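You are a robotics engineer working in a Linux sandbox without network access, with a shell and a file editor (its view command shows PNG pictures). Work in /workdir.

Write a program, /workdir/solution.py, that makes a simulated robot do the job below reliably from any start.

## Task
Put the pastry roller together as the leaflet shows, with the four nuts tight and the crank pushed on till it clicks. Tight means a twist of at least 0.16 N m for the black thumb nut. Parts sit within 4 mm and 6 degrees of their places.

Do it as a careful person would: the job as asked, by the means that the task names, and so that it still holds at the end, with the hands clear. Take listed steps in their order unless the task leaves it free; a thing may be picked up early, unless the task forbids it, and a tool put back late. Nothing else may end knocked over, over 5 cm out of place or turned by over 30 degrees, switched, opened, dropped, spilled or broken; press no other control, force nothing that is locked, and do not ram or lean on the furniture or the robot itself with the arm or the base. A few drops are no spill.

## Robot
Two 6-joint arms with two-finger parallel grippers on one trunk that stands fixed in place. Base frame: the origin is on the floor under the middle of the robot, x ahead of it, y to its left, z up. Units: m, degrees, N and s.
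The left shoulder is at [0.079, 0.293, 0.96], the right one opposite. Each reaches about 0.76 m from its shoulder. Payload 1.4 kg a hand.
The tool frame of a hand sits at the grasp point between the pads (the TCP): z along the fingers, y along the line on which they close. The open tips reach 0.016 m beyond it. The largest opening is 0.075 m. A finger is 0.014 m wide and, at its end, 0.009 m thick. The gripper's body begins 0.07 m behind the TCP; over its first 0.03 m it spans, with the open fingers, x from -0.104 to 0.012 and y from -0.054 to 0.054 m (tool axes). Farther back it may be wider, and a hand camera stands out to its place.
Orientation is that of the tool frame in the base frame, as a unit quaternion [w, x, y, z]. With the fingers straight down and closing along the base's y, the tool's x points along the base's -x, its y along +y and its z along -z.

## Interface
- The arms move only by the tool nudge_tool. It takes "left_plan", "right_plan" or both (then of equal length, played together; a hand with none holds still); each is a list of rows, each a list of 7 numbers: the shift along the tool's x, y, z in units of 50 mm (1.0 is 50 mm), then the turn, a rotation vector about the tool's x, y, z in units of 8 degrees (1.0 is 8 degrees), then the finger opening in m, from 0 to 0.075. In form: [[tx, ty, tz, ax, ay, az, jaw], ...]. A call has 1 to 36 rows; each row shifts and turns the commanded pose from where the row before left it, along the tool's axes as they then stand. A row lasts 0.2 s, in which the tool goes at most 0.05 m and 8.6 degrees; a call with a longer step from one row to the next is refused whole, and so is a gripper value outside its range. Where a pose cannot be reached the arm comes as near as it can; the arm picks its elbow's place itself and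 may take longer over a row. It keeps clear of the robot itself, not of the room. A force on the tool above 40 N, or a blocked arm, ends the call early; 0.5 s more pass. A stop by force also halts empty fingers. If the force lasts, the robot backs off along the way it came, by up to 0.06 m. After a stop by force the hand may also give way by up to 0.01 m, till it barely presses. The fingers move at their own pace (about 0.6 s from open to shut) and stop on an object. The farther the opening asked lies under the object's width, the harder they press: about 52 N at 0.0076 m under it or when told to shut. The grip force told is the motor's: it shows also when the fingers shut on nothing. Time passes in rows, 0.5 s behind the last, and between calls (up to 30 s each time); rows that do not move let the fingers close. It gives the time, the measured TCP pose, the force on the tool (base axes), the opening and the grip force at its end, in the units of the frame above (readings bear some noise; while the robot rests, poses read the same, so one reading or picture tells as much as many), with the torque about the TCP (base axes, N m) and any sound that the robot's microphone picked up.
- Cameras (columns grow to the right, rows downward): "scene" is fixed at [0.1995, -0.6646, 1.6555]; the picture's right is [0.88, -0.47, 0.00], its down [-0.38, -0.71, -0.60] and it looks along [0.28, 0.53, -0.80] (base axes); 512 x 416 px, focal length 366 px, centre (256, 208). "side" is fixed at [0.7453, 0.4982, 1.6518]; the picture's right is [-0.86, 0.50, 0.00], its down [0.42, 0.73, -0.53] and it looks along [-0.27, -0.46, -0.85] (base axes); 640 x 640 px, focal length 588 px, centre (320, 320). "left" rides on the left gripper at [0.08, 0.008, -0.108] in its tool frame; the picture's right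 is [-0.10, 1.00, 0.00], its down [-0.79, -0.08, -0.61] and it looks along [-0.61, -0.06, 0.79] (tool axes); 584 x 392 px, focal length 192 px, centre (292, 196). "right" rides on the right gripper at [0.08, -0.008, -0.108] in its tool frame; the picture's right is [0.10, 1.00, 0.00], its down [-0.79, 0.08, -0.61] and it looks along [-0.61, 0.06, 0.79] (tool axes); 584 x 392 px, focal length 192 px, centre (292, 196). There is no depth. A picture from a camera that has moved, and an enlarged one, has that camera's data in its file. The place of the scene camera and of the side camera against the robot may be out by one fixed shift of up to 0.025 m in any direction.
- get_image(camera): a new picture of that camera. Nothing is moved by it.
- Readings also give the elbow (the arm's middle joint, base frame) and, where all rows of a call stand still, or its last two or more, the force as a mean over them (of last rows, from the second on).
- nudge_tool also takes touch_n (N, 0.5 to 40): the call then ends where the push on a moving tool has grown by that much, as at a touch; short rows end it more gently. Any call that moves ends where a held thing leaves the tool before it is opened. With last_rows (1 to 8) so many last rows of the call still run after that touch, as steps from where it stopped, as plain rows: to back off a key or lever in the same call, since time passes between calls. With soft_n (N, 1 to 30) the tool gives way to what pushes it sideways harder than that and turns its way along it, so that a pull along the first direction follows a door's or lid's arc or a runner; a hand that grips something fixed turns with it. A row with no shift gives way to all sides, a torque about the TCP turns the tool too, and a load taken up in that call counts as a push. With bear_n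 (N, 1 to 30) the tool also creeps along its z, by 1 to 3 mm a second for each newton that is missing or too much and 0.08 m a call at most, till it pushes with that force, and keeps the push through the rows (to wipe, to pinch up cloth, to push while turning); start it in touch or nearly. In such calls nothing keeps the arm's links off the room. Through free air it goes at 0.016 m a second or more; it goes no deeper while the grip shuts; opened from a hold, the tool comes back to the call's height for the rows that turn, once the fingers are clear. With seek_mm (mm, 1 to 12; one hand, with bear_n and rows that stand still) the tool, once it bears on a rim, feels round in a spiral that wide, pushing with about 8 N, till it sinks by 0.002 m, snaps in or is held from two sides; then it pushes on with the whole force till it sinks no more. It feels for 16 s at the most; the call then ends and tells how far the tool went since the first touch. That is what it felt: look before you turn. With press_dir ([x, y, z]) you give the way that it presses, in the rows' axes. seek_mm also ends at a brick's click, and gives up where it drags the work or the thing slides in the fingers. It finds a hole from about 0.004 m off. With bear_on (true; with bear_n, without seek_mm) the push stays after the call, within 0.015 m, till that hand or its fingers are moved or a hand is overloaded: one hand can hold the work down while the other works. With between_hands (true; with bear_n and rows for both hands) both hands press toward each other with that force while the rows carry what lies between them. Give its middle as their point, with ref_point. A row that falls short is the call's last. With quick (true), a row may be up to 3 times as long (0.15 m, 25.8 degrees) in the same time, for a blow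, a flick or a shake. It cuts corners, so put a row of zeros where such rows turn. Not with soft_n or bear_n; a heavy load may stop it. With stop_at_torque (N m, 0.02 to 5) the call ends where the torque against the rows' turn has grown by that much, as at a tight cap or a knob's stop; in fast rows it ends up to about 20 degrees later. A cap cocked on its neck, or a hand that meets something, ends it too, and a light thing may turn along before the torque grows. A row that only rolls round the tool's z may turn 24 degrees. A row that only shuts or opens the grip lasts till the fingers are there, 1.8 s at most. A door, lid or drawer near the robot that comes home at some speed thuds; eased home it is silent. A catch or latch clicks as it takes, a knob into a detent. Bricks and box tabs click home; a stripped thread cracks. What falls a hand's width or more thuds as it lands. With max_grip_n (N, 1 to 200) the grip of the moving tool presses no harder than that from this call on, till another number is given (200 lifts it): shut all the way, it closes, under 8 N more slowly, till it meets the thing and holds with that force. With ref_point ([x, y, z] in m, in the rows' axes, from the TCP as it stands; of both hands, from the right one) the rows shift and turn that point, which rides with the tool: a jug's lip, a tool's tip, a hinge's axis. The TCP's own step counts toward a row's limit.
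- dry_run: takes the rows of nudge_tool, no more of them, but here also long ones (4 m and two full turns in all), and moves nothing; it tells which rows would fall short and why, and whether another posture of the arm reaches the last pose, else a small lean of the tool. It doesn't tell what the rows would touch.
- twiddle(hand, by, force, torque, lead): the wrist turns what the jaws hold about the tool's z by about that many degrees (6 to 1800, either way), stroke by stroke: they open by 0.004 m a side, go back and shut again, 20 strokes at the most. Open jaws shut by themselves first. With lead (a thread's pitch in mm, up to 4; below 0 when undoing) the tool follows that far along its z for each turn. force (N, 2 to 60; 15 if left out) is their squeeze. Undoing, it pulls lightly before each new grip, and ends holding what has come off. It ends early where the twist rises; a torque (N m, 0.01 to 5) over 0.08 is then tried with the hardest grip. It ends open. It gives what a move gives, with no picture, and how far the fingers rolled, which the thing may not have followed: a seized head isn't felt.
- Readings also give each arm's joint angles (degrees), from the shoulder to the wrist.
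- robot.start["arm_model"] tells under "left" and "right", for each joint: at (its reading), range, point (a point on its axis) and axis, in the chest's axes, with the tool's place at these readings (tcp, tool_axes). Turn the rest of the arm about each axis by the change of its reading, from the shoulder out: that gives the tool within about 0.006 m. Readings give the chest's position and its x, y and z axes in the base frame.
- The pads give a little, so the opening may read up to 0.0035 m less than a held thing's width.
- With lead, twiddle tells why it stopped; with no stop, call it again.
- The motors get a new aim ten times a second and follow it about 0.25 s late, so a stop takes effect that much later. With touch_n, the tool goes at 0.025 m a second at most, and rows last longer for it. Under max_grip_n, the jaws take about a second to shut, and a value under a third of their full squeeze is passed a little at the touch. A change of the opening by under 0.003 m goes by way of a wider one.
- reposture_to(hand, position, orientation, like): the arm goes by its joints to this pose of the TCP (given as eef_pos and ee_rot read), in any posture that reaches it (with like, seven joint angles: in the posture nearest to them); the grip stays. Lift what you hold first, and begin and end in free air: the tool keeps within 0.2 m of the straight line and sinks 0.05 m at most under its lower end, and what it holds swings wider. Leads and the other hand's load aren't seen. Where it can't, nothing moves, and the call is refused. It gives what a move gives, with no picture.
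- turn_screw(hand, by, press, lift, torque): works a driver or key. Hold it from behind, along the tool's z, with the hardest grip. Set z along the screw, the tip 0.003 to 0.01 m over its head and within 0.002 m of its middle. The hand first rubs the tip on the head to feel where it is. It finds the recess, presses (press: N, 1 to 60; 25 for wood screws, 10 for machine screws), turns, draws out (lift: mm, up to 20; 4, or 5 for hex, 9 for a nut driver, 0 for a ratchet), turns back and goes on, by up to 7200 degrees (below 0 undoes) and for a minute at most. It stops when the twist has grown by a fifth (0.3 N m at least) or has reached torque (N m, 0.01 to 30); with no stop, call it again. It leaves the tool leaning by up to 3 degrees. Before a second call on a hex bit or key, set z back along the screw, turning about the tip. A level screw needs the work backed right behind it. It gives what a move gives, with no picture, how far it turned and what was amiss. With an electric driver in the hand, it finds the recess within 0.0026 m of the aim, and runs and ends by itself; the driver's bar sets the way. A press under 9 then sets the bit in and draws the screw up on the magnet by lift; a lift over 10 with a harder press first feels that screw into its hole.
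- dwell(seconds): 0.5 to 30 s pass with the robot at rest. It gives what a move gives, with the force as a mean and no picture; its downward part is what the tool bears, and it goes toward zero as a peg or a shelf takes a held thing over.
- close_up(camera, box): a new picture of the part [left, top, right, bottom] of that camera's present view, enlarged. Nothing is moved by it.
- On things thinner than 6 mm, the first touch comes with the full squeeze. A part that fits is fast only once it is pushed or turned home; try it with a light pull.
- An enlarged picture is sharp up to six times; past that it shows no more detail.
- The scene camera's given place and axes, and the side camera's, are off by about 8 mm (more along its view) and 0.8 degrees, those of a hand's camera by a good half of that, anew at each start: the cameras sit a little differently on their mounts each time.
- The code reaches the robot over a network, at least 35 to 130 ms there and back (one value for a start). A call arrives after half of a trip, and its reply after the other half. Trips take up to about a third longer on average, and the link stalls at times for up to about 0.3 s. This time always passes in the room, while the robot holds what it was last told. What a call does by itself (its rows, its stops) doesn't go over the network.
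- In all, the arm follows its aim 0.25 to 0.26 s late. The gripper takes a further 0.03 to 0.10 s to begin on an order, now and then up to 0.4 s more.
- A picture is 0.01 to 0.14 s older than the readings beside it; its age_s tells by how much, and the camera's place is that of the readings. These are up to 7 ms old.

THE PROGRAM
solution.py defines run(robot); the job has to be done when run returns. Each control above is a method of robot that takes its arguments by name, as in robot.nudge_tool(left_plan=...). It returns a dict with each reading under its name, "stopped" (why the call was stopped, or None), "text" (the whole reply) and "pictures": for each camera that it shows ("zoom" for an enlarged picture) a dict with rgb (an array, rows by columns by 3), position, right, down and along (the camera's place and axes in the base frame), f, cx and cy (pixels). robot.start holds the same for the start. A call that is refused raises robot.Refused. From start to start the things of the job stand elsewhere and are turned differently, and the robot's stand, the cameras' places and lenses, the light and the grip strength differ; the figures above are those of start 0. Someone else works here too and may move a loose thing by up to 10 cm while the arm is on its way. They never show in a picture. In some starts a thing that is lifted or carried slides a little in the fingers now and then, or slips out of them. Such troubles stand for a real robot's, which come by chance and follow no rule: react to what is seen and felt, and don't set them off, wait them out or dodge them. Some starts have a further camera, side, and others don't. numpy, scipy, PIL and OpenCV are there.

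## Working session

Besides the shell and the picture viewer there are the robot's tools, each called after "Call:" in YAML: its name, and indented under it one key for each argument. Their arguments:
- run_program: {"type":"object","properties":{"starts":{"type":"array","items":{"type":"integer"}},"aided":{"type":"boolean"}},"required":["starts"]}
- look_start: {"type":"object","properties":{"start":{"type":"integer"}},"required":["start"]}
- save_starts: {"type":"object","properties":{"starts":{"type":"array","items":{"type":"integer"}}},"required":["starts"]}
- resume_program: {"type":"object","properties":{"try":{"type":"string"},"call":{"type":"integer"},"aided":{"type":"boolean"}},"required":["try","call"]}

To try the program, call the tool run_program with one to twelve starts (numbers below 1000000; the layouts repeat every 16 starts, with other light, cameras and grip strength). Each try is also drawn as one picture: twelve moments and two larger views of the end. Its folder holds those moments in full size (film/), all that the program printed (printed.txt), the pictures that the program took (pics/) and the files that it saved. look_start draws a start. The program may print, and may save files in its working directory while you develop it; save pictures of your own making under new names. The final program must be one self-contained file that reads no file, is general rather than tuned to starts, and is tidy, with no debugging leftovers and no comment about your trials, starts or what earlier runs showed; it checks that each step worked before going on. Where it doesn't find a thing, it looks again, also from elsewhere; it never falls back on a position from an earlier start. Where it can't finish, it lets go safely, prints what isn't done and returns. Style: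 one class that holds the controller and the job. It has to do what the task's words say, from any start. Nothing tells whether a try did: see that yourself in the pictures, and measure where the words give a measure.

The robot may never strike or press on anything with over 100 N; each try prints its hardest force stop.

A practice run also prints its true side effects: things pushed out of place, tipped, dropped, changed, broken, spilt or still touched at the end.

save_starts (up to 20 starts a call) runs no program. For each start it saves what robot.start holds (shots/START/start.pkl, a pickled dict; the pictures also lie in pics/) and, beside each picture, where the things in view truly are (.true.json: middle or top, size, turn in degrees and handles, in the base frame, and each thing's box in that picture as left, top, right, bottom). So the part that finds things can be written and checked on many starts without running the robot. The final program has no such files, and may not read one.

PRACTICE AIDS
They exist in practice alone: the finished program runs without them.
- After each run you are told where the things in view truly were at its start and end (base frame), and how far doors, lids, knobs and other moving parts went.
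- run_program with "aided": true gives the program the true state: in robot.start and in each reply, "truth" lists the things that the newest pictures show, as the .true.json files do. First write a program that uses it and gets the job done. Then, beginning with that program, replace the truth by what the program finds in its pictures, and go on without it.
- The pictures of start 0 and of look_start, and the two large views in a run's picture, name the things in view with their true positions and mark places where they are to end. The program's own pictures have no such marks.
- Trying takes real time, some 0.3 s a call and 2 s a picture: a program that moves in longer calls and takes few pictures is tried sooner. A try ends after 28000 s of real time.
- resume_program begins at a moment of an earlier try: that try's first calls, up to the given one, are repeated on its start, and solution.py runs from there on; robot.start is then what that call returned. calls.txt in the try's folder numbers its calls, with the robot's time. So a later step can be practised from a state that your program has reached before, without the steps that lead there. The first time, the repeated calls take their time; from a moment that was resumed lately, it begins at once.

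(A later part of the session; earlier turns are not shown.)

```bash
cd /workdir && cat src/d_ctl.py
```

```text
# ------------------------------------------------------------------------------- the workplace

TABLE = 0.74                                 # first guess; the base's own height corrects it
BENCH = (0.15, 0.78, -0.68, 0.70)            # where parts are looked for: x0, x1, y0, y1
CELL, MAP_CORNER, MAP_SIZE = 2 * MM, np.array([-0.2, -0.9]), (580, 900)
MARGINS = np.array([1.5, 5, 12, 24]) * MM    # the grades of clearance
TRUNK = shape(box((-200, -420, 0), (140, 420, 880), step=None),
              *[rod((60, y, 0), (60, y, 1000), 60, step=None) for y in (300, -300)])
# The robot itself keeps these balls around its hand (x, y, z, radius) off a box around its trunk.
GUARD_BALLS = np.array([(-24, 0, -26, 69), (-42, 0, -83, 87), (-29, 0, -156, 99)]) * MM
GUARD_BOX = np.array([0.16, 0.43, 0.858])
KIT = {"cap": 2, "lower bearing": 2, "riser": 2, "pan": 1, "middle bearing": 2, "short roller": 2,
       "crank": 1, "nut": 4, "feed table": 1}    # both rollers look like the short one from afar
LIKELY, FOUND, SURE = 0.3, 0.36, 0.55        # merits of a part that is found in pictures
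HOVER = 0.045 * EZ                           # from where a lying part is approached
LIFT = shift(*np.outer(HOVER, [0, 1]))
DETOUR = 16                                  # the cost above which a regrasp is considered
STROKE, STROKE_STEP = 210, 3                 # the longest turn of a nut in one grip, and its steps
THREAD, NUT_GAP = 1.25 * MM, 44 * MM
TIGHT = 0.36                                 # N m as read; well over the 0.16 N m that are asked for
NO_BLOCKS = np.zeros((0, 12, 4))


class Setback(Exception):
    """A step did not work out; the thing, if one is named, has to be looked for anew."""

    def __init__(self, message, thing=None):
        super().__init__(message)
        self.thing = thing


def thing_at(kind, pose):
    """A thing in the workplace; once it is built in, its seat is its pose in the base's frame."""
    return Record(kind=kind, body=SHAPES[kind], pose=pose, seat=None, misses=0, astray=False,
                  missing=False)


class Assembler:
    """The controller of both arms and the job that they do."""

    def __init__(self, robot):
        self.robot = robot
        count = len(ARM_ERRORS)
        self.state = np.r_[np.zeros(2 * count), 0.42, 0, TABLE, 0]
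        self.doubt = np.diag(np.r_[ARM_ERRORS, ARM_ERRORS, 0.3, 0.3, 0.03, 90] ** 2)
        self.arms = [Record(name=name, slots=slice(k * count, (k + 1) * count), way=np.zeros(6),
                            jaw=0.075, load=None, grip=None, mount=None, white=np.ones(3))
                     for k, name in enumerate(SIDE)]
        self.base = thing_at("base", None)
        self.base.missing = True
        self.things = []
        self.far, self.level = 0.62, None
        self.read(robot.start)
        for arm in self.arms:
            arm.aim = arm.q

    # -------------------------------------------------------------------------------- the arms

    def read(self, reply):
        self.reply = reply
        for arm in self.arms:
            a, mirror = reply[arm.name + "_joint angles"], -SIDE[arm.name]
            arm.q = np.array([mirror * a[0], a[1], a[3], a[4], mirror * (a[5] - 90), mirror * a[6]])
            arm.gap = reply[arm.name + "_finger_gap"]

    def pose(self, arm, q=None):
        return true_pose(arm.name, arm.q if q is None else q, self.state[arm.slots])

    def joints(self, arm, pose):
        return true_joints(arm.name, pose, self.state[arm.slots])

    def send(self, arm, aims, jaws=None, **options):
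        """Plays one row for each of the aims; tells whether all of them ran."""
        jaws = np.broadcast_to(arm.jaw if jaws is None else jaws, len(aims))
        for first in range(0, len(aims), 36):
            part = aims[first:first + 36]
            poses = forward(arm.name, np.r_[[arm.aim], part])[0]
            rows = untwist(inv(poses[:-1]) @ poses[1:]) / np.repeat([0.05, 8], 3)
            rows = np.c_[rows, jaws[first:first + 36]]
            self.read(self.robot.nudge_tool(**{arm.name + "_plan": rows.tolist()}, **options))
            arm.aim, arm.jaw = part[-1], rows[-1, 6]
            if self.reply["stopped"] or "out of reach" in self.reply["text"]:
                arm.aim, arm.way = arm.q, np.zeros(6)
                return False
        return True

    def follow(self, arm, path, pace=0.035, free=True, rest=0, **options):
        """Moves along a path of joint angles at a pace (m a row), leading the joints' friction."""
        path = np.array(path)
        tools = forward(arm.name, path)[0]
        length, angle = apart(tools[:-1], tools[1:])
        pace = np.broadcast_to(pace, len(path))[1:]
        clock = np.r_[0, np.cumsum(np.maximum(length / pace, angle / np.minimum(6.3, 400 * pace)))]
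        ticks = np.linspace(0, clock[-1], int(np.ceil(clock[-1] + 1e-6)) + 1)[1:]
        if len(ticks) > 3:
            ticks = np.r_[ticks[:-1], clock[-1] - 0.3, clock[-1]]
        rows = np.stack([np.interp(ticks, clock, joint) for joint in path.T], 1)
        offset = arm.aim - path[0] - JOINT_FRICTION * arm.way
        aims, turning = [], path[0]
        for q in rows:
            moves = (q - turning) * arm.way > 0
            moves |= np.abs(q - turning) > 0.07
            arm.way = np.where(moves, np.sign(q - turning), arm.way)
            turning = np.where(moves, q, turning)
            aims.append(turning + offset + JOINT_FRICTION * arm.way)
        done = self.send(arm, np.array(aims + aims[-1:] * rest), **options)
        if done and free:
            arm.aim = arm.q + JOINT_FRICTION * arm.way
        return done

    def straight(self, arm, start, goal):
        distance, angle = apart(start, goal)
        count = 2 + int(max(distance / 0.005, angle / 2))
        return self.joints(arm, between(start, goal, np.linspace(0, 1, count)))

    def glide(self, arm, goal, pace=0.015, start=None, **options):
        """Moves the tool along a straight line."""
        path = self.straight(arm, self.pose(arm) if start is None else start, goal)
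        return self.follow(arm, np.clip(path, JOINT_LOW - 2, JOINT_HIGH + 2), pace, **options)

    def settle(self, arm, goal, within, way=np.zeros(3), tries=4):
        """Corrects the tool's pose in free air till the readings agree with the goal."""
        for _ in range(tries):
            if miss(self.pose(arm), goal, way) < within or not self.glide(arm, goal):
                break

    def set_jaws(self, arm, opening, **options):
        rows = 2 + int(abs(opening - arm.gap) / 0.03)
        return self.send(arm, np.tile(arm.aim, (rows, 1)), opening, **options)

    # ----------------------------------------------------------------------------- clear paths

    def standing(self, without=None):
        return [t for t in self.things
                if t is not without and not any(t is arm.load for arm in self.arms)]

    def relief(self, floor=0.025, without=None):
        """Height maps of the workplace, one for each grade of clearance."""
        standing = self.standing(without)
        bodies = [(t.body, t.pose) for t in standing] + [(TRUNK, np.eye(4))]
        solids = [act(pose, corners) for body, pose in bodies for corners in body.solids]
        heights = np.zeros(MAP_SIZE, np.float32)
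        for corners in sorted(solids, key=lambda c: c[:, 2].max()):
            cells = np.round((corners[:, 1::-1] - MAP_CORNER[::-1]) / CELL * 16).astype(np.int32)
            cv2.fillConvexPoly(heights, cv2.convexHull(cells), float(corners[:, 2].max()), shift=4)
        # Beyond the farthest part stand other things, the tall leaflet among them.
        self.far = max([self.far] + [act(t.pose, t.body.corners)[:, 0].max() for t in standing])
        beyond = MAP_CORNER[0] + CELL * np.arange(MAP_SIZE[0])[:, None] - self.far - 0.025
        heights = np.maximum(heights, self.table() + np.maximum(
            0.16 if self.level is None else floor, np.where(beyond > 0, 2.5 * beyond, -1)))
        discs = [cv2.getStructuringElement(cv2.MORPH_ELLIPSE, (2 * int(m / CELL) + 1,) * 2)
                 for m in MARGINS]
        return np.stack([cv2.dilate(heights.astype(np.float32), disc) + margin
                         for disc, margin in zip(discs, MARGINS)], -1)

    def table(self):
        return self.state[-2]

    @staticmethod
    def sunk(relief, points):
        """How deep a cloud of points lies in each of the height maps."""
        cells = ((points[..., :2] - MAP_CORNER) / CELL + 0.5).astype(int)
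        i, j = cells[..., 0].clip(0, MAP_SIZE[0] - 1), cells[..., 1].clip(0, MAP_SIZE[1] - 1)
        return (relief[i, j] - points[..., 2:]).max(-2)

    def shortfall(self, arm, relief, q, gap, load=None):
        """How much higher hand, forearm and load (points in the tool's frame) have to be for
        each grade of clearance."""
        read, elbow, wrist = forward(arm.name, q)
        forearm = wrist[..., None, :] + np.linspace(0, 0.8, 18)[:, None] * (elbow - wrist)[..., None, :]
        hand = act(self.pose(arm, q), hand_skin(gap) if load is None else np.r_[hand_skin(gap), load])
        rims = self.table() + 0.014 - hand[..., :len(PALM_SKIN), 2].min(-1, keepdims=True)
        beyond = np.abs(act(read, GUARD_BALLS[:, :3])) - GUARD_BOX
        overhang = GUARD_BALLS[:, 3] ** 2 - (beyond[..., :2].clip(0) ** 2).sum(-1)
        guard = np.where(overhang > 0, np.sqrt(np.abs(overhang)) - beyond[..., 2], -1)
        return np.maximum(np.maximum(self.sunk(relief, hand), np.maximum(guard.max(-1)[..., None], rims)),
                          self.sunk(relief, forearm - 0.035 * EZ)[..., [2, 2, 3, 3]])

    def clearance(self, *arguments):
        """How many of the margins are kept; 0 is a collision."""
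        return (self.shortfall(*arguments) < 0).sum(-1)

    def load_skin(self, arm):
        return None if arm.load is None else act(arm.grip, arm.load.body.skin)

    def route(self, arm, goal, relief):
        """The lowest clear path to the goal's joint angles, and the clearance along it."""
        gap, load = max(arm.gap, arm.jaw), self.load_skin(arm)
        ends, best = to_polar(np.array([arm.q, goal])), (-np.inf, None, None)
        reach = UPPER_ARM + FOREARM - 0.004
        for rise, pull in zip(*grid((-1, 0, 0.03, 0.06, 0.1, 0.15, 0.21), (0, 0.06))):
            vias = ends - [0, pull, 0, 0, 0, 0]
            vias[:, 2] = np.maximum(vias[:, 2], min(0.38, ends[:, 2].max() + rise))
            vias[:, 1] = np.clip(vias[:, 1], 0.14, np.sqrt(reach ** 2 - vias[:, 2] ** 2))
            corners = [ends[0], *(vias if rise >= 0 or pull else []), ends[1]]
            path = [ends[:1]]
            for a, b in zip(corners, corners[1:]):
                count = 1 + int(norm((b - a) * [0.008, 1, 1, 0.004, 0.004, 0.002]) / 0.011)
                path.append(np.linspace(a, b, count + 1)[1:])
            limits = np.minimum(JOINT_LOW, arm.q), np.maximum(JOINT_HIGH, arm.q)
            path = np.clip(from_polar(np.concatenate(path)), *limits)
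            grades = self.clearance(arm, relief, path, gap, load)
            places = origin(self.pose(arm, path))
            wanted = np.minimum(*(grades[k] + norm(places - places[k], axis=1) // 0.035
                                  for k in (0, -1))).clip(0, len(MARGINS))
            merit = -np.sum(np.maximum(0, wanted - grades) * np.where(grades, 1, 100))
            if merit > best[0]:
                best = merit, path, grades
            if merit == 0:
                break
        return best[1:] if best[0] > -100 else (None, None)

    def travel(self, arm, goal, relief=None):
        """Takes the arm to the goal's joint angles, the other one being out of the way."""
        for other in self.arms:
            if other is not arm and np.abs(other.q - self.rest_joints(other)).max() > 12:
                self.drive(other, self.rest_joints(other), self.relief())
        return self.drive(arm, goal, self.relief() if relief is None else relief)

    def drive(self, arm, goal, relief):
        path, grades = self.route(arm, goal, relief)
        if path is None:
            return False
        return self.follow(arm, path, np.array([0.01, 0.01, 0.015, 0.025, 0.038])[grades], rest=1)

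    @staticmethod
    def rest_joints(arm):
        return np.array([50 * SIDE[arm.name], -10, 112, 74, 0, 0])

    # -------------------------------------------------------------------------------- pictures

    def photo(self, arm, box=None):
        """A picture of the arm's camera, enlarged to the box if one is given."""
        reply = (self.robot.get_image(camera=arm.name) if box is None else
                 self.robot.close_up(camera=arm.name, box=[float(b) for b in box]))
        data = next(iter(reply["pictures"].values()))
        rgb = np.asarray(data["rgb"])
        picture = Record(arm=arm, q=arm.q, gap=arm.gap, rgb=rgb, f=data["f"], white=arm.white,
                         centre=np.array([data["cx"], data["cy"]]) - 0.5, colours=None,
                         smooth=cv2.GaussianBlur(rgb.astype(np.float32), (0, 0), 0.7))
        if arm.mount is None:
            camera = shift(*data["position"])
            camera[:3, :3] = np.c_[data["right"], data["down"], data["along"]]
            arm.mount = twist(untwist(inv(forward(arm.name, arm.q)[0]) @ camera))
            arm.f, arm.size = picture.f, rgb.shape[1::-1]
        return self.register(picture)

    def register(self, picture):
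        """Places a picture by the present calibration."""
        picture.tool = self.pose(picture.arm, picture.q)
        picture.pose = picture.tool @ picture.arm.mount
        picture.blocks = np.concatenate([planes_at(PALM, picture.tool)[:2]] + [
            planes_at(FINGER, picture.tool @ finger) for finger in finger_poses(picture.gap)])
        return picture

    def photo_of(self, arm, points, border=0.02):
        """A picture enlarged to just show the points with a border around them."""
        size = np.array(arm.size)
        camera = Record(pose=self.pose(arm) @ arm.mount, f=arm.f, centre=size / 2)
        padded = points[:, None] + border * np.r_[AXES, -AXES]
        pixels = project(camera, padded.reshape(-1, 3)).clip(0, size)
        half = size / 2 * np.clip((np.ptp(pixels, axis=0) / size).max(), 1 / 6, 1)
        middle = np.clip((pixels.min(0) + pixels.max(0)) / 2, half, size - half)
        return self.photo(arm, np.r_[middle - half, middle + half] if half[0] < 0.48 * size[0] else None)

    def viewpoints(self, arm, target, distance, relief):
        """Yields joint angles from which the camera looks down on the target, best first."""
        yaw, pitch, roll, farther = grid(np.arange(-120, 121, 15), np.arange(-40, 51, 7.5),
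                                         (-30, -20, -10, 0, 10, 20, 30), (1, 1.2))
        sight = np.array([-0.19, 0, 0.98])
        tools = (shift(*target) @ hanging(yaw, pitch, roll)
                 @ shift(*(-origin(arm.mount) - np.outer(farther * distance, sight)).T))
        q = self.joints(arm, tools)
        slant = np.degrees(np.arccos(-tools[:, 2, :3] @ sight))
        cost = (0.7 * np.abs(slant - 15) + 0.2 * np.abs(yaw) + 0.2 * np.abs(roll) + 40 * farther
                + 0.05 * np.abs(q - arm.q).max(1))
        usable = np.flatnonzero(slack(q) > 3)
        for k in usable[np.argsort(cost[usable])][:400]:
            if self.clearance(arm, relief, q[k], max(arm.gap, arm.jaw), self.load_skin(arm)) > 3:
                yield q[k], cost[k]

    def look_at(self, arm, target, distance, unlike=()):
        """Brings the camera over the target, in a posture unlike the given ones."""
        relief = self.relief()
        views = self.viewpoints(arm, target, distance, relief)
        if len(unlike):
            views = sorted(views, key=lambda view: view[1] - min(
                min(50, norm((view[0] - q) * [1, 1, 1, 1, 1, 0.5])) for q in unlike))
        return any(self.travel(arm, q, relief) for (q, _), _ in zip(views, range(4)))

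    # ----------------------------------------------------------------------------- calibration

    def calibrate_mount(self, arm):
        """Finds the camera's place on the hand from the fingers, and its colour cast."""
        picture = self.photo(arm, (146, 150, 438, 346))
        picture.blocks, fingers = NO_BLOCKS, fingers_shape(arm.gap)
        doubt = spread(np.array([4, 4, 8]), 0.3, inv(arm.mount))
        starts = arm.mount[:3, :3] @ np.array(grid((-6, 0, 6), (-6, 0, 6), (-6, 6))) * MM
        best = max((fit(fingers, start, [picture], doubt, (3, 1.5, 0.7, 0.3), mean=picture.tool)
                    for start in picture.tool @ shift(*starts)), key=lambda found: found.score)
        if best.score > 0.5:
            arm.mount = inv(best.pose) @ picture.pose
        backs = np.stack(grid([7 * MM], (arm.gap / 2 + 6 * MM) * np.array([1, -1]),
                              np.linspace(-35, -15, 20) * MM), 1)
        grey = np.median(sample(picture.smooth, project(picture, act(best.pose, backs))[None])[0], 0)
        arm.white = (grey / grey.mean()).astype(np.float32)
        return best.score > 0.5

    def base_pose(self, state):
        return shift(*np.moveaxis(state[..., -4:-1], -1, 0)) @ turn(Z, state[..., -1])

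    def sight_base(self, pictures, widths=(3, 1.5, 0.7, 0.4), starts=()):
        """Fits the base in pictures from one posture and updates the calibration with that.

        Gives the base's pose as the hand has to take it in this posture, or None.
        """
        arm, q = pictures[0].arm, pictures[0].q
        tool, base = self.register(pictures[0]).tool, self.base_pose(self.state)
        for picture in pictures[1:]:
            self.register(picture)
        nudges = np.r_[ARM_ERRORS, ARM_ERRORS, MM, MM, MM, 1] * 0.01
        states = self.state + np.diag(nudges)
        seen = inv(base) @ tool @ inv(true_pose(arm.name, q, states[:, arm.slots]))
        slopes = untwist(seen @ self.base_pose(states)).T / nudges
        wobble = slopes[:, arm.slots][:, -6:]
        self.doubt[-4:, -4:] += np.diag([0.2 * MM, 0.2 * MM, 0, 0.05]) ** 2
        doubt = slopes @ self.doubt @ slopes.T + wobble @ spread(0.8, 0.15) @ wobble.T
        built = [t for t in self.things if t.seat is not None and t.kind in BLOCKS]
        body = combined([(self.base.body, np.eye(4))] + [(t.body, t.seat) for t in built])
        found = max((fit(body, start, pictures, doubt, widths, self.blocks(self.base, *built), base)
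                     for start in (starts if len(starts) else [base])), key=lambda f: f.score)
        if found.score < 0.4 or found.share < 0.08:
            return None
        gain = self.doubt @ slopes.T @ inv(doubt)
        left = inv(inv(doubt) + found.information) + spread(0.2, 0.03)
        self.state = self.state + gain @ untwist(inv(base) @ found.pose)
        self.doubt = self.doubt - gain @ (doubt - left) @ gain.T
        self.base.pose = self.base_pose(self.state)
        for thing in self.things:
            if thing.seat is not None:
                thing.pose = self.base.pose @ thing.seat
        return self.pose(arm, q) @ inv(tool) @ found.pose

    def find_base(self, arm):
        """Searches for the base from several places; gives the picture that shows it."""
        body, rest = self.base.body, shift(z=self.table())
        known = [] if self.base.pose is None else [origin(self.base.pose)[:2]]
        for x, y in known + [(0.42, y * SIDE[arm.name]) for y in (0.12, -0.1, 0.35)]:
            self.look_at(arm, (x, y, self.table()), 0.42)
            for glimpse in sweep(body, rest, self.photo(arm), BENCH, 1):
                if norm(origin(glimpse)[:2] - (x, y)) > 0.04:
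                    self.look_at(arm, origin(glimpse), 0.42)
                picture = self.photo_of(arm, act(glimpse, body.corners), 0.05)
                starts = sweep(body, rest, picture, around(glimpse, 0.1), 1)
                if starts and self.base.missing:
                    self.state[-4:-2], self.state[-1] = origin(starts[0])[:2], heading(starts[0])
                    self.doubt[-4:, -4:] += np.diag([0.05, 0.05, 0, 20]) ** 2
                if starts and self.sight_base([picture], (10, 7, 4, 2, 1), starts) is not None:
                    self.base.missing = False
                    return picture
        raise Setback("the base was not found", self.base)

    def calibrate(self):
        """Has each arm look at the base in several postures."""
        prior, pictures = self.doubt.copy(), []
        for arm in self.arms[::-1]:
            self.set_jaws(arm, 0.075)
            self.photo(arm)
            self.look_at(arm, (0.42, 0.12 * SIDE[arm.name], self.table()), 0.42)
            self.calibrate_mount(arm)
            own = [self.find_base(arm)]
            for _ in range(4):
                middle = origin(self.base.pose) + 0.04 * EZ
                self.look_at(arm, middle, 0.34, [picture.q for picture in own])
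                own.append(self.photo_of(arm, act(self.base.pose, self.base.body.corners)))
                self.sight_base(own[-1:], (10, 6, 3, 1.5, 0.7))
            pictures += own
        self.doubt = prior
        for picture in pictures:
            self.sight_base([picture])
        self.things.append(self.base)

    # ----------------------------------------------------------------------- finding the parts

    def blocks(self, thing, *excepted):
        """The solids of the other things that may hide this one."""
        others = [(arm.load, self.pose(arm) @ arm.grip) for arm in self.arms if arm.load is not None]
        others += [(t, t.pose) for t in self.standing() if t.kind not in ("tray", "cradle")]
        return np.concatenate([NO_BLOCKS] + [
            planes_at(t.body, pose) for t, pose in others if norm(origin(pose - thing.pose)) < 0.25
            and not any(t is other for other in (thing, *excepted))])

    def judge(self, thing, pictures, doubt):
        """Rates a supposed part by all the pictures, and takes its pose from the clearest one."""
        total, weights, clearest, start = 0.0, 0.0, 0.0, thing.pose
        for picture in pictures:
            if in_view(picture, act(start, thing.body.corners)).mean() < 0.45:
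                continue
            blocks = self.blocks(thing)
            found = fit(thing.body, start, [picture], spread(*doubt, start), (4, 2.5, 1.5, 0.8), blocks)
            merit = found.score * (0.5 + 0.5 * colour_match(thing.body, found.pose, picture, blocks))
            total, weights = total + merit * found.share ** 2, weights + found.share ** 2
            clearness = merit * found.share * picture.f / norm(origin(picture.pose - start)) ** 0.5
            if clearness > clearest:
                thing.pose, clearest = found.pose, clearness
        thing.merit = total / (weights + 0.25)
        return thing

    @staticmethod
    def overlaps(thing, others):
        body = thing.body
        core = act(thing.pose, 0.75 * body.skin + 0.25 * body.skin.mean(0))
        width = np.ptp(body.corners, axis=0)[:2].min()
        return any(norm(origin(other.pose - thing.pose)) < 0.8 * width if other.kind == thing.kind else
                   (planes_at(other.body, other.pose) @ np.c_[core, np.ones(len(core))].T
                    < 2 * MM).all(1).any(0).mean() > 0.15 for other in others)

    def search(self, kind, count, pictures, area=BENCH, astray=False):
        """The likeliest parts of a kind that the pictures show besides the known things.

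        Parts that have gone astray may lie on any side, and aslant on top of something.
        """
        body, tried, chosen = SHAPES[kind], [], []
        doubt = np.array([(7, 7, 7), (6, 6, 6)] if astray else [(7, 7, 2.5), (1, 1, 5)])
        for rest, _ in rests(kind)[:None if astray else 1]:
            for picture in pictures:
                for start in sweep(body, shift(z=self.table() + 2 * MM) @ rest, picture, area, count + 1):
                    found = fit(body, start, [picture], spread(*doubt, start), (4, 2.5, 1.5, 0.8))
                    thing = thing_at(kind, found.pose)
                    if found.score < 0.42 or self.overlaps(thing, self.things + [
                            t for t in chosen if t.merit > SURE and not astray]):
                        continue
                    tried.append(self.judge(thing, pictures, doubt))
                    chosen = []
                    for thing in sorted(tried, key=lambda t: -t.merit):
                        if thing.merit > LIKELY and not self.overlaps(thing, chosen):
                            chosen.append(thing)
                if sum(thing.merit > SURE for thing in chosen) >= count:
                    break
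        return chosen[:count]

    def find_trays(self, pictures):
        """Finds the trays as grey rectangles on the table."""
        step, yaws, scores = 5 * MM, np.arange(-90, 90, 3), []
        xs, ys = (np.arange(0, size * CELL, step) + corner for size, corner in zip(MAP_SIZE, MAP_CORNER))
        points = np.stack(grid(xs, ys, [self.table() + TRAY_RIM * MM]), 1)
        grey = sum(in_view(picture, points).reshape(len(xs), -1) * (sample(
            colour_maps(picture)[TIN], project(picture, points).reshape(len(xs), -1, 2)) - 0.5)
            for picture in pictures).clip(-0.5, 0.5)
        around_middle = np.stack(grid(*[np.arange(-50, 51) * step] * 2, [0]), 1)
        for yaw in yaws:
            beyond = (np.abs(act(turn(Z, -yaw), around_middle)) - TRAY * MM)[:, :2].max(1)
            rim = np.where(np.abs(beyond) < 0.025, -np.sign(beyond), 0).reshape(101, 101)
            scores.append(cv2.filter2D(grey, -1, rim / np.abs(rim).sum()))
        scores = np.array(scores) * ((xs > BENCH[0]) & (xs < BENCH[1]))[:, None]
        for _ in range(2):
            k, i, j = np.unravel_index(scores.argmax(), scores.shape)
            if scores[k, i, j] > 0.25:
                tray = thing_at("tray", shift(xs[i], ys[j], self.table()) @ turn(Z, yaws[k]))
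                tray.pose = fit(tray.body, tray.pose, pictures, spread(np.array([5, 5, 0.01]), np.array(
                    [0.01, 0.01, 2])), (5, 3.5, 2.5), self.blocks(tray)).pose
                self.things.append(tray)
            scores[:, np.hypot(xs[:, None] - xs[i], ys - ys[j]) < 0.3] = 0

    def loose(self, *kinds):
        return [t for t in self.things if t.kind in kinds and t.seat is None]

    def nearer_arm(self, point):
        return self.arms[int(point[1] < 0)]

    def name_roller(self, roller):
        """Tells from a close look at its shaft which of the two rollers this is."""
        end = act(roller.pose, np.array([[56, 0, 0], [100, 0, 0]]) * MM)
        arm = self.nearer_arm(end[0])
        self.look_at(arm, act(roller.pose, [40 * MM * EX])[0], 0.26)
        picture = self.photo_of(arm, act(roller.pose, roller.body.corners), 0.03)
        self.sight(roller, picture)
        stub = shape(rod((85, 0, 0), (100, 0, 0), 6, ends=(False, True), step=1))
        roller.stub = fit(stub, roller.pose, [picture], spread(0.7, 0.3), (1.2, 0.7)).score

    def overview(self, offset=0.0):
        """Pictures that cover the whole bench."""
        pictures = []
        for x, y in ((0.29, 0.2), (0.29, 0.47), (0.46, 0.47), (0.63, 0.47), (0.63, 0.2), (0.46, 0.2),
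                     (0.29, -0.07), (0.29, -0.33), (0.46, -0.33), (0.63, -0.33), (0.63, -0.07), (0.46, -0.07)):
            arm = self.nearer_arm((x, y))
            if self.look_at(arm, (x, y + origin(self.base.pose)[1] + offset, self.table()), 0.4):
                pictures.append(self.photo(arm, (146, 0, 438, 196)))
        return pictures

    def survey(self):
        """Finds the parts and the trays, and marks the level ground between them."""
        pictures = []
        for offset in (0, 0.09, -0.09):
            pictures = self.overview(offset) + pictures
            for kind, count in KIT.items():
                if len(self.loose(kind)) < count:
                    self.things += self.search(kind, count - len(self.loose(kind)), pictures)
            if len(self.loose(*KIT)) == sum(KIT.values()):
                break
        else:
            raise Setback("some of the parts were not found")
        self.find_trays(pictures)
        for thing in self.loose(*KIT):
            thing.pose = shift(z=-self.footing(thing)) @ thing.pose
        self.far, level = 0.0, np.zeros(MAP_SIZE, np.uint8)
        bounds = self.loose("base", "tray") if len(self.loose("tray")) == 2 else self.things
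        corners = np.concatenate([act(t.pose, t.body.corners) for t in bounds])[:, 1::-1]
        cells = np.round((corners - MAP_CORNER[::-1]) / CELL).astype(np.int32)
        self.level = cv2.fillConvexPoly(level, cv2.convexHull(cells), 1) > 0
        rollers = self.loose("short roller")
        for roller in rollers:
            self.name_roller(roller)
            self.things.append(thing_at("cradle", roller.pose))
        longer = max(rollers, key=lambda roller: roller.stub)
        longer.kind, longer.body = "long roller", SHAPES["long roller"]


    def refind(self, thing):
        """Looks for a part that was moved or dropped: around its last place, then everywhere."""
        self.things = [t for t in self.things if t is not thing]
        spot, pictures = np.r_[origin(thing.pose)[:2], self.table()], []
        arm = self.nearer_arm(spot)
        for _ in range(3):
            if self.look_at(arm, spot, 0.36, [picture.q for picture in pictures]):
                pictures.append(self.photo_of(arm, spot[None], 0.14))
        found = self.search(thing.kind, 1, pictures, around(thing.pose, 0.2), astray=True)
        for offset in (0, 0.09):
            if not found or found[0].merit < FOUND + 0.1:
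                pictures += self.overview(offset)
                found = self.search(thing.kind, 1, pictures, astray=True)
        self.things.append(thing)
        if not found:
            return
        pose = found[0].pose
        thing.pose = fit(thing.body, pose, pictures, spread(8, 6), (4, 2.5, 1.5), self.blocks(found[0], thing)).pose
        thing.missing, thing.astray = False, True
```

```bash
cd /workdir && cat src/e_plan.py src/f_act.py
```

```text
    # -------------------------------------------------------------------------------- planning

    def rate(self, arm, tools, gaps, floors, costs, relief, moves=LIFT, drop=0.0, closing=None):
        """Chooses from each row of tool poses the cheapest, counting reach and clearance in.

        The moves have to be within reach as well.  Gives the costs (infinite where none will do), the columns, and how much higher than its
        pose the tool has to stop.
        """
        size = tools.shape[:2]
        gaps, floors, costs = (np.broadcast_to(a, size).copy() for a in (gaps, floors, costs))
        tips = (tools[..., 2, :] @ [0, 0, 16 * MM, 1] - np.abs(tools[..., 2, 0]) * 7 * MM
                - np.abs(tools[..., 2, 1]) * (gaps / 2 + 5 * MM))
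        live = np.isfinite(costs) & (tools[..., 2, 2] < -0.5) & (tips > floors + 2.4 * MM)
        q, room = np.zeros(size + (6,)), np.zeros(size)
        moved = self.joints(arm, moves[:, None] @ tools[live])
        q[live], room[live] = moved[0], leeway(moved).min(0)
        costs += np.where(room > 2, 4 * ramp(room, 14, 2), np.inf)
        costs += 3 * ramp(tips - floors, 7 * MM, 2.4 * MM)
        costs += 5 * np.arccos(np.clip(-tools[..., 2, 2], -1, 1)) ** 2
        best = Record(costs=np.full(size[0], np.inf), columns=np.zeros(size[0], int),
                      lifts=np.zeros(size[0]))
        order, width = np.argsort(costs), 50 if size[0] == 1 else 1
        for first in range(0, min(size[1], 40 * width), width):
            rows, ranks = np.nonzero(np.take_along_axis(costs, order[:, first:first + width], 1)
                                     < best.costs[:, None] - (first > 4 * width) * 3)
            columns = order[rows, first + ranks]
            lifts = self.shortfall(arm, relief, q[rows, columns], gaps[rows, columns]).clip(0)
            if closing is not None:
                fingers = hand_skin(closing.widths[columns])[:, len(PALM_SKIN):]
                lifts = np.maximum(lifts, self.sunk(closing.relief, act(
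                    tools[rows, columns], fingers))[:, [0, 0, 1, 1]])
            totals = (costs[rows, columns][:, None] + [7, 2, 0.6, 0]
                      + np.where(lifts > drop, np.inf, lifts / 0.006))
            for row, column, total, lift in zip(rows, columns, totals, lifts):
                if total.min() < best.costs[row]:
                    best.costs[row], best.columns[row] = total.min(), column
                    best.lifts[row] = lift[total.argmin()]
        return best

    def rate_places(self, arm, kind, places, hold, relief):
        """For each of the holds: the best of the places to put a part."""
        return self.rate(arm, places.poses @ hold.poses[:, None], hold.widths[:, None] + 9 * MM,
                         act(places.poses, SHAPES[kind].corners)[..., 2].min(1),
                         places.costs + hold.costs[:, None], relief, places.moves, places.drop)

    def plan_pick(self, arm, thing, places, relief, near=None):
        """The cheapest grasp by which the arm can take a thing and put it to one of the places;
        preferably near a given pose."""
        poses = thing.pose @ spins(thing.kind)
        hold = holds(thing.kind, poses)
        onward = self.rate_places(arm, thing.kind, places, hold, relief).costs
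        # A far part may have to be taken askew; the closing fingers then turn it.
        askew = len(poses) == 1
        spin, index, yaw, roll, room = grid(
            np.arange(len(poses)), np.flatnonzero(np.isfinite(onward)),
            (0, 15, -15, 30, -30, 45, -45) if askew else [0],
            (0, 8, -8, 16, -16, 24, -24) if askew or thing.kind == "nut" else [0], (12 * MM, 20 * MM))
        if not len(index):
            return Record(cost=np.inf)
        pads = poses[spin] @ hold.poses[index] @ shift(z=PAD)
        centres = shift(*origin(pads).T)
        tilts = twist(np.c_[np.zeros((len(roll), 3)), unit(np.cross(EZ, pads[:, :3, 1])) * roll[:, None]])
        tools = centres @ turn(Z, yaw) @ tilts @ inv(centres) @ pads @ shift(z=-PAD)
        gaps = np.minimum(0.075, hold.widths[index] / np.cos(np.radians(yaw)) + room
                          + 0.02 * np.tan(np.radians(np.abs(yaw) + np.abs(roll) / 2)))
        costs = onward[index] + np.abs(yaw) / 5 + np.abs(roll) / 2 - room / 0.008
        if near is not None:
            distance, angle = apart(near, tools)
            costs += np.minimum(3, distance / 0.01 + angle / 10)
        closing = Record(relief=self.relief(-1, thing) + 1.5 * MM * thing.misses, widths=hold.widths[index])
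        best = self.rate(arm, tools[None], gaps, act(thing.pose, thing.body.corners)[:, 2].min(),
                         costs, relief, closing=closing)
        k = best.columns[0]
        return Record(cost=best.costs[0], arm=arm, thing=thing, places=places, tool=tools[k],
                      gap=gaps[k], width=hold.widths[index[k]], skew=abs(yaw[k]) + abs(roll[k]),
                      grip=inv(spins(thing.kind)[spin[k]] @ hold.poses[index[k]]))

    def plan_place(self, arm, places):
        """The pose in which to let go of the load, at the cheapest of the places, or None."""
        hold = Record(poses=inv(arm.grip)[None], widths=np.array([arm.width]), costs=np.zeros(1))
        best = self.rate_places(arm, arm.load.kind, places, hold, self.relief(floor=-1))
        if np.isfinite(best.costs[0]):
            return shift(z=best.lifts[0]) @ places.poses[best.columns[0]]

    def places_of(self, seat):
        moves = shift(*np.outer(seat.way_in, [0, 1]))
        if seat.kind == "nut":
            moves = np.r_[moves, seat.pose @ turn(Z, [40, -40]) @ inv(seat.pose)]
        return Record(poses=self.base.pose @ seat.poses, costs=np.zeros(len(seat.poses)),
                      moves=self.base.pose @ moves @ inv(self.base.pose), drop=seat.drop)

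    def stands(self, thing, places, relief):
        """Free places on the table from which a thing is a step nearer to its places."""
        kind, ways = thing.kind, rests(thing.kind)
        present = max(ways, key=lambda way: abs(way[0][2, :3] @ thing.pose[2, :3] + 0.01))[1]
        rest, turns = max((way for way in ways if way[1] < max(present, 1)), key=lambda way: way[1])
        x, y, yaw = grid(np.arange(0.22, 0.6, 0.015), np.arange(-0.6, 0.6, 0.015),
                         np.arange(0, 360, 15) if kind != "nut" or turns else [0])
        poses = shift(x, y, self.ground(x, y)) @ turn(Z, yaw) @ rest
        points = act(poses, thing.body.skin[::max(1, len(thing.body.skin) // 50)])
        i, j = np.moveaxis(((points[..., :2] - MAP_CORNER) / CELL + 0.5).astype(int), -1, 0)
        costs = np.where((self.level[i, j] & (relief[i, j, 2] < self.table())).all(1), 0, np.inf)
        costs += 2 * (relief[i, j, 3] > self.table()).any(1)
        for end in (thing.pose, places.poses[0]):
            costs += 2 * (norm(origin(poses - end)[:, :2], axis=1) / 0.3) ** 2
        chosen = np.argsort(costs + np.random.default_rng(0).exponential(20, len(costs)))[:200]
        poses, costs = poses[chosen], costs[chosen]
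        if not turns:
            hold, onward = holds(kind, rest @ spins(kind)), []
            tools = (poses[:, None, None] @ spins(kind)[::2, None] @ hold.poses).reshape(len(poses), -1, 4, 4)
            for arm in self.arms:
                ahead = self.rate_places(arm, kind, places, hold, relief).costs
                onward.append(self.rate(arm, tools, np.resize(hold.widths, tools.shape[1]) + 0.02,
                                        self.table(), np.resize(ahead, tools.shape[1]), relief).costs)
            costs = costs + np.min(onward, 0)
        poses = (poses[:, None] @ spins(kind)).reshape(-1, 4, 4)
        return Record(poses=poses, costs=np.repeat(costs, len(spins(kind))), moves=LIFT, drop=0.0)

    def ground(self, x, y):
        """The height of the table, or of a tray's floor."""
        points, heights = np.c_[x, y, 0 * x], self.table() + 0 * x
        for tray in self.loose("tray"):
            within = (np.abs(act(inv(tray.pose), points)) < TRAY * MM)[:, :2].all(1)
            heights = heights + TRAY_FLOOR * MM * within
        return heights

    def plan_fetch(self, things, places):
        """The best grasp of any of the things, for their places or else for a stand on the way."""
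        relief = self.relief(floor=-1)
        plans = [self.plan_pick(arm, thing, places, relief) for thing in things for arm in self.arms]
        if min(plan.cost for plan in plans) > DETOUR:
            for thing in things:
                stands = self.stands(thing, places, relief)
                plans += [self.plan_pick(arm, thing, stands, relief) for arm in self.arms]
        return min(plans, key=lambda plan: plan.cost)

    # ---------------------------------------------------------------------- picking and placing

    def footing(self, thing):
        """How far a thing's lowest point is believed to be above the ground."""
        foot = act(thing.pose, thing.body.corners)[:, 2].min() - 2 * MM * ("roller" in thing.kind)
        return foot - self.ground(*thing.pose[:2, 3:])[0]

    def sight(self, thing, picture):
        """Measures a loose thing anew; tells whether the picture shows it there."""
        pose, middle, blocks = thing.pose, thing.body.skin.mean(0), self.blocks(thing)
        if thing.astray:
            found = locate(thing.body, pose, picture, spread(5, 5, pose, middle), blocks)
        else:
            pose = shift(z=-self.footing(thing)) @ pose
            found = locate(thing.body, pose, picture, spread(
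                np.array([5, 5, 0.5]), np.array([1.5, 1.5, 3]), pose, middle), blocks)
        if found.merit > FOUND and found.share > 0.25:
            thing.pose = found.pose
        if found.share > 0.6:
            thing.missing = thing.pose is not found.pose
        return thing.pose is found.pose

    def sight_around(self, thing, picture):
        """Measures the loose things next to a thing in the same picture."""
        for other in self.loose(*KIT, "long roller", "tray"):
            nearest = norm(act(other.pose, other.body.skin) - origin(thing.pose), axis=1).min()
            if other is thing or nearest > 0.08:
                continue
            if other.kind != "tray":
                self.sight(other, picture)
                continue
            other.pose[2, 3] = self.table() + np.clip(self.footing(thing), -3 * MM, 3 * MM)
            doubt = spread(np.array([4, 4, 0.01]), np.array([0.01, 0.01, 0.7]), other.pose)
            found = fit(other.body, other.pose, [picture], doubt, (4, 2.5, 1.5, 0.8), self.blocks(other))
            if found.score > 0.5:
                other.pose = found.pose

    def holding(self, arm):
        return arm.load is not None and arm.gap > arm.width - min(4 * MM, arm.width / 2)

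    def inspect(self, arm, slide=1.0):
        """Measures how the load sits in the hand."""
        load = arm.load
        load.pose = self.pose(arm) @ arm.grip
        picture = self.photo_of(arm, act(load.pose, load.body.corners), 0.012)
        for slide in (slide, 2.5) if self.holding(arm) else ():
            doubt = spread(np.array([4 * slide, 0.8, 4 * slide]), np.array([1.5, 6 * slide, 1.5]),
                           arm.grip, act(inv(arm.grip), [PAD * EZ])[0])
            found = locate(load.body, load.pose, picture, doubt, NO_BLOCKS)
            if found.merit > (FOUND if slide > 2 else SURE):
                arm.grip, load.pose = inv(picture.tool) @ found.pose, found.pose
                return
        raise Setback(f"the {load.kind} does not sit in the hand as it should")

    def go(self, arm, tool):
        if not self.travel(arm, self.joints(arm, tool)):
            raise Setback("the arm did not get to where it had to go")

    def approach(self, things, places):
        """Hovers over one of the things; gives a grasp that suits what the camera sees there."""
        plan = self.plan_fetch(things, places)
        for _ in range(4):
            if np.isinf(plan.cost):
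                break
            arm, thing, hover = plan.arm, plan.thing, plan.tool
            self.set_jaws(arm, plan.gap)
            self.go(arm, shift(*HOVER) @ hover)
            picture = self.photo_of(arm, act(thing.pose, thing.body.corners), 0.05)
            if not self.sight(thing, picture):
                raise Setback(f"the {thing.kind} is not where it was", thing)
            self.sight_around(thing, picture)
            plan = self.plan_pick(arm, thing, plan.places, self.relief(floor=-1), hover)
            if np.isinf(plan.cost):
                plan = self.plan_fetch([thing], places)
            elif np.all(np.array(apart(hover, plan.tool)) < (0.02, 17)):
                return plan
        raise Setback(f"no grasp for the {things[0].kind} is within reach")

    def pick(self, plan):
        arm, goal = plan.arm, plan.tool
        if abs(plan.gap - arm.jaw) > 3 * MM:
            self.set_jaws(arm, plan.gap)
        self.glide(arm, shift(*HOVER * 0.7) @ goal)
        self.glide(arm, goal, 0.012)
        if miss(self.pose(arm), goal) < 6 * MM:
            self.settle(arm, goal, 1.6 * MM, tries=1)
            self.set_jaws(arm, 0)
        if not -4 * MM < arm.gap - plan.width < 1.2 * MM:
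            self.set_jaws(arm, plan.gap)
            self.glide(arm, shift(*HOVER) @ goal)
            plan.thing.misses += 1
            raise Setback(f"the fingers did not close on the {plan.thing.kind}", plan.thing)
        arm.load, arm.grip, arm.width = plan.thing, plan.grip, plan.width
        self.glide(arm, shift(*HOVER) @ goal)
        self.inspect(arm)

    def release(self, arm, way_out):
        self.set_jaws(arm, min(0.075, arm.gap + 10 * MM))
        arm.load.pose, arm.load = self.pose(arm) @ arm.grip, None
        self.glide(arm, shift(*way_out) @ self.pose(arm))

    def set_down(self, arm, places):
        """Puts the load on a free spot, from where it is best taken to the places."""
        thing = arm.load
        thing.pose = self.pose(arm) @ arm.grip
        pose = self.plan_place(arm, self.stands(thing, places, self.relief(floor=-1)))
        if pose is None:
            raise Setback(f"there is no room to put the {thing.kind} down")
        self.go(arm, shift(*HOVER) @ pose @ inv(arm.grip))
        self.glide(arm, pose @ inv(arm.grip), 0.012, free=False)
        self.release(arm, HOVER)
        thing.pose, thing.astray = pose, False
        if not self.sight(thing, self.photo_of(arm, act(pose, thing.body.corners), 0.03)):
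            thing.missing = True

    def fetch(self, seat):
        """Takes a part for the seat, by way of a stand if need be; gives the arm that holds it."""
        things = self.loose(seat.kind)
        for _ in range(4):
            things = [thing for thing in things if not thing.missing] or things
            if things[0].missing:
                self.refind(things[0])
            plan = self.approach(things, self.places_of(seat))
            self.pick(plan)
            arm, things = plan.arm, [plan.thing]
            if self.plan_place(arm, self.places_of(seat)) is not None:
                return arm
            self.set_down(arm, self.places_of(seat))
        raise Setback(f"the {seat.kind} cannot be brought to its place")

    # -------------------------------------------------------------------------------- building

    def view_machine(self, arm):
        """Measures the load and the base; gives a picture, and the base's pose as the hand has to
        take it in this posture."""
        if arm.load is not None:
            self.inspect(arm, 0.5)
        picture = self.photo_of(arm, act(self.base.pose, self.base.body.corners), 0.005)
        base = self.sight_base([picture])
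        if base is None:
            raise Setback("the base is not where it was", self.base)
        return self.register(picture), base

    def align(self, arm, local, within, way):
        """Brings the load to a pose in the base's frame; gives the base's pose for this posture."""
        for _ in range(4):
            _, base = self.view_machine(arm)
            goal, way_now = base @ local @ inv(arm.grip), base[:3, :3] @ way
            if miss(self.pose(arm), goal, way_now) < 1.3 * within:
                break
            self.settle(arm, goal, within, way_now)
        return base

    def hover_over(self, arm, seat):
        """Takes the load to the start of its way in; gives its pose there and the one in which to
        let go, both in the base's frame."""
        local = inv(self.base.pose) @ self.plan_place(arm, self.places_of(seat))
        above = shift(*seat.way_in - origin(local - seat.pose)) @ local
        self.go(arm, self.base.pose @ shift(z=0.008) @ above @ inv(arm.grip))
        return above, local

    def press(self, thing, local):
        """Pushes down on a part with shut fingers, as far as a point in the base's frame."""
        yaw, pitch = grid(np.arange(-180, 180, 15), np.arange(-45, 46, 7.5))
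        tools = self.base.pose @ shift(*local) @ hanging(yaw, pitch) @ shift(z=-17 * MM)
        relief, plans = self.relief(without=thing), []
        for arm in self.arms:
            effort = np.abs(self.joints(arm, tools) - arm.q).max(1) / 20
            plans.append((self.rate(arm, tools[None], 0, 0, effort, relief), arm))
        best, arm = min(plans, key=lambda plan: plan[0].costs[0])
        if np.isinf(best.costs[0]):
            raise Setback(f"the {thing.kind} cannot be pressed home")
        tool = inv(self.base.pose) @ tools[best.columns[0]]
        above, below = shift(z=0.04) @ tool, shift(z=-0.012) @ tool
        self.set_jaws(arm, 0)
        self.go(arm, self.base.pose @ above)
        _, base = self.view_machine(arm)
        self.settle(arm, base @ above, 1.5 * MM, EZ)
        self.glide(arm, base @ below, 0.01, free=False, rest=1)
        self.glide(arm, base @ above, start=base @ below)
        self.set_jaws(arm, 0.05)
        return arm

    def seating(self, arm, thing, seat, least=LIKELY):
        """Finds a part on the base, at its seat or stuck above it; gives its offset from there."""
        picture, base = self.view_machine(arm)
        pose, fits = base @ seat.pose, []
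        for height in np.arange(0, seat.rise + 3 * MM, 6 * MM):
            fits.append(locate(thing.body, shift(z=height) @ pose, picture, spread(1.5, 1.5),
                               self.blocks(thing)))
        best = max(fits, key=lambda found: found.merit + 0.12 * (found is fits[0]))
        if best.merit < least:
            raise Setback(f"the {thing.kind} is not on the base", thing)
        thing.seat, thing.pose, thing.missing = seat.pose, self.base.pose @ seat.pose, False
        return untwist(inv(pose) @ best.pose)

    def insert(self, arm, seat):
        thing = arm.load
        above, local = self.hover_over(arm, seat)
        for _ in range(4):
            base = self.align(arm, above, (1 if seat.kind in BLOCKS else 1.7) * MM, seat.way_in)
            start, depth = self.pose(arm), min(0.022, origin(above - local)[2])
            entered = base @ shift(z=-depth) @ above @ inv(arm.grip)
            self.glide(arm, entered, 0.006, free=False)
            if origin(self.pose(arm) - entered)[2] < 5 * MM:
                break
            self.glide(arm, start, start=entered)
        else:
            raise Setback(f"the {seat.kind} does not go in")
        self.glide(arm, base @ local @ inv(arm.grip), 0.012, start=entered, free=False)
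        self.release(arm, origin(above - local))
        thing.seat = seat.pose
        for _ in range(2):
            if self.seating(arm, thing, seat)[Z] < 3.5 * MM or seat.kind not in BLOCKS:
                break
            arm = self.press(thing, origin(seat.pose) + thing.body.corners[:, 2].max() * EZ)
```

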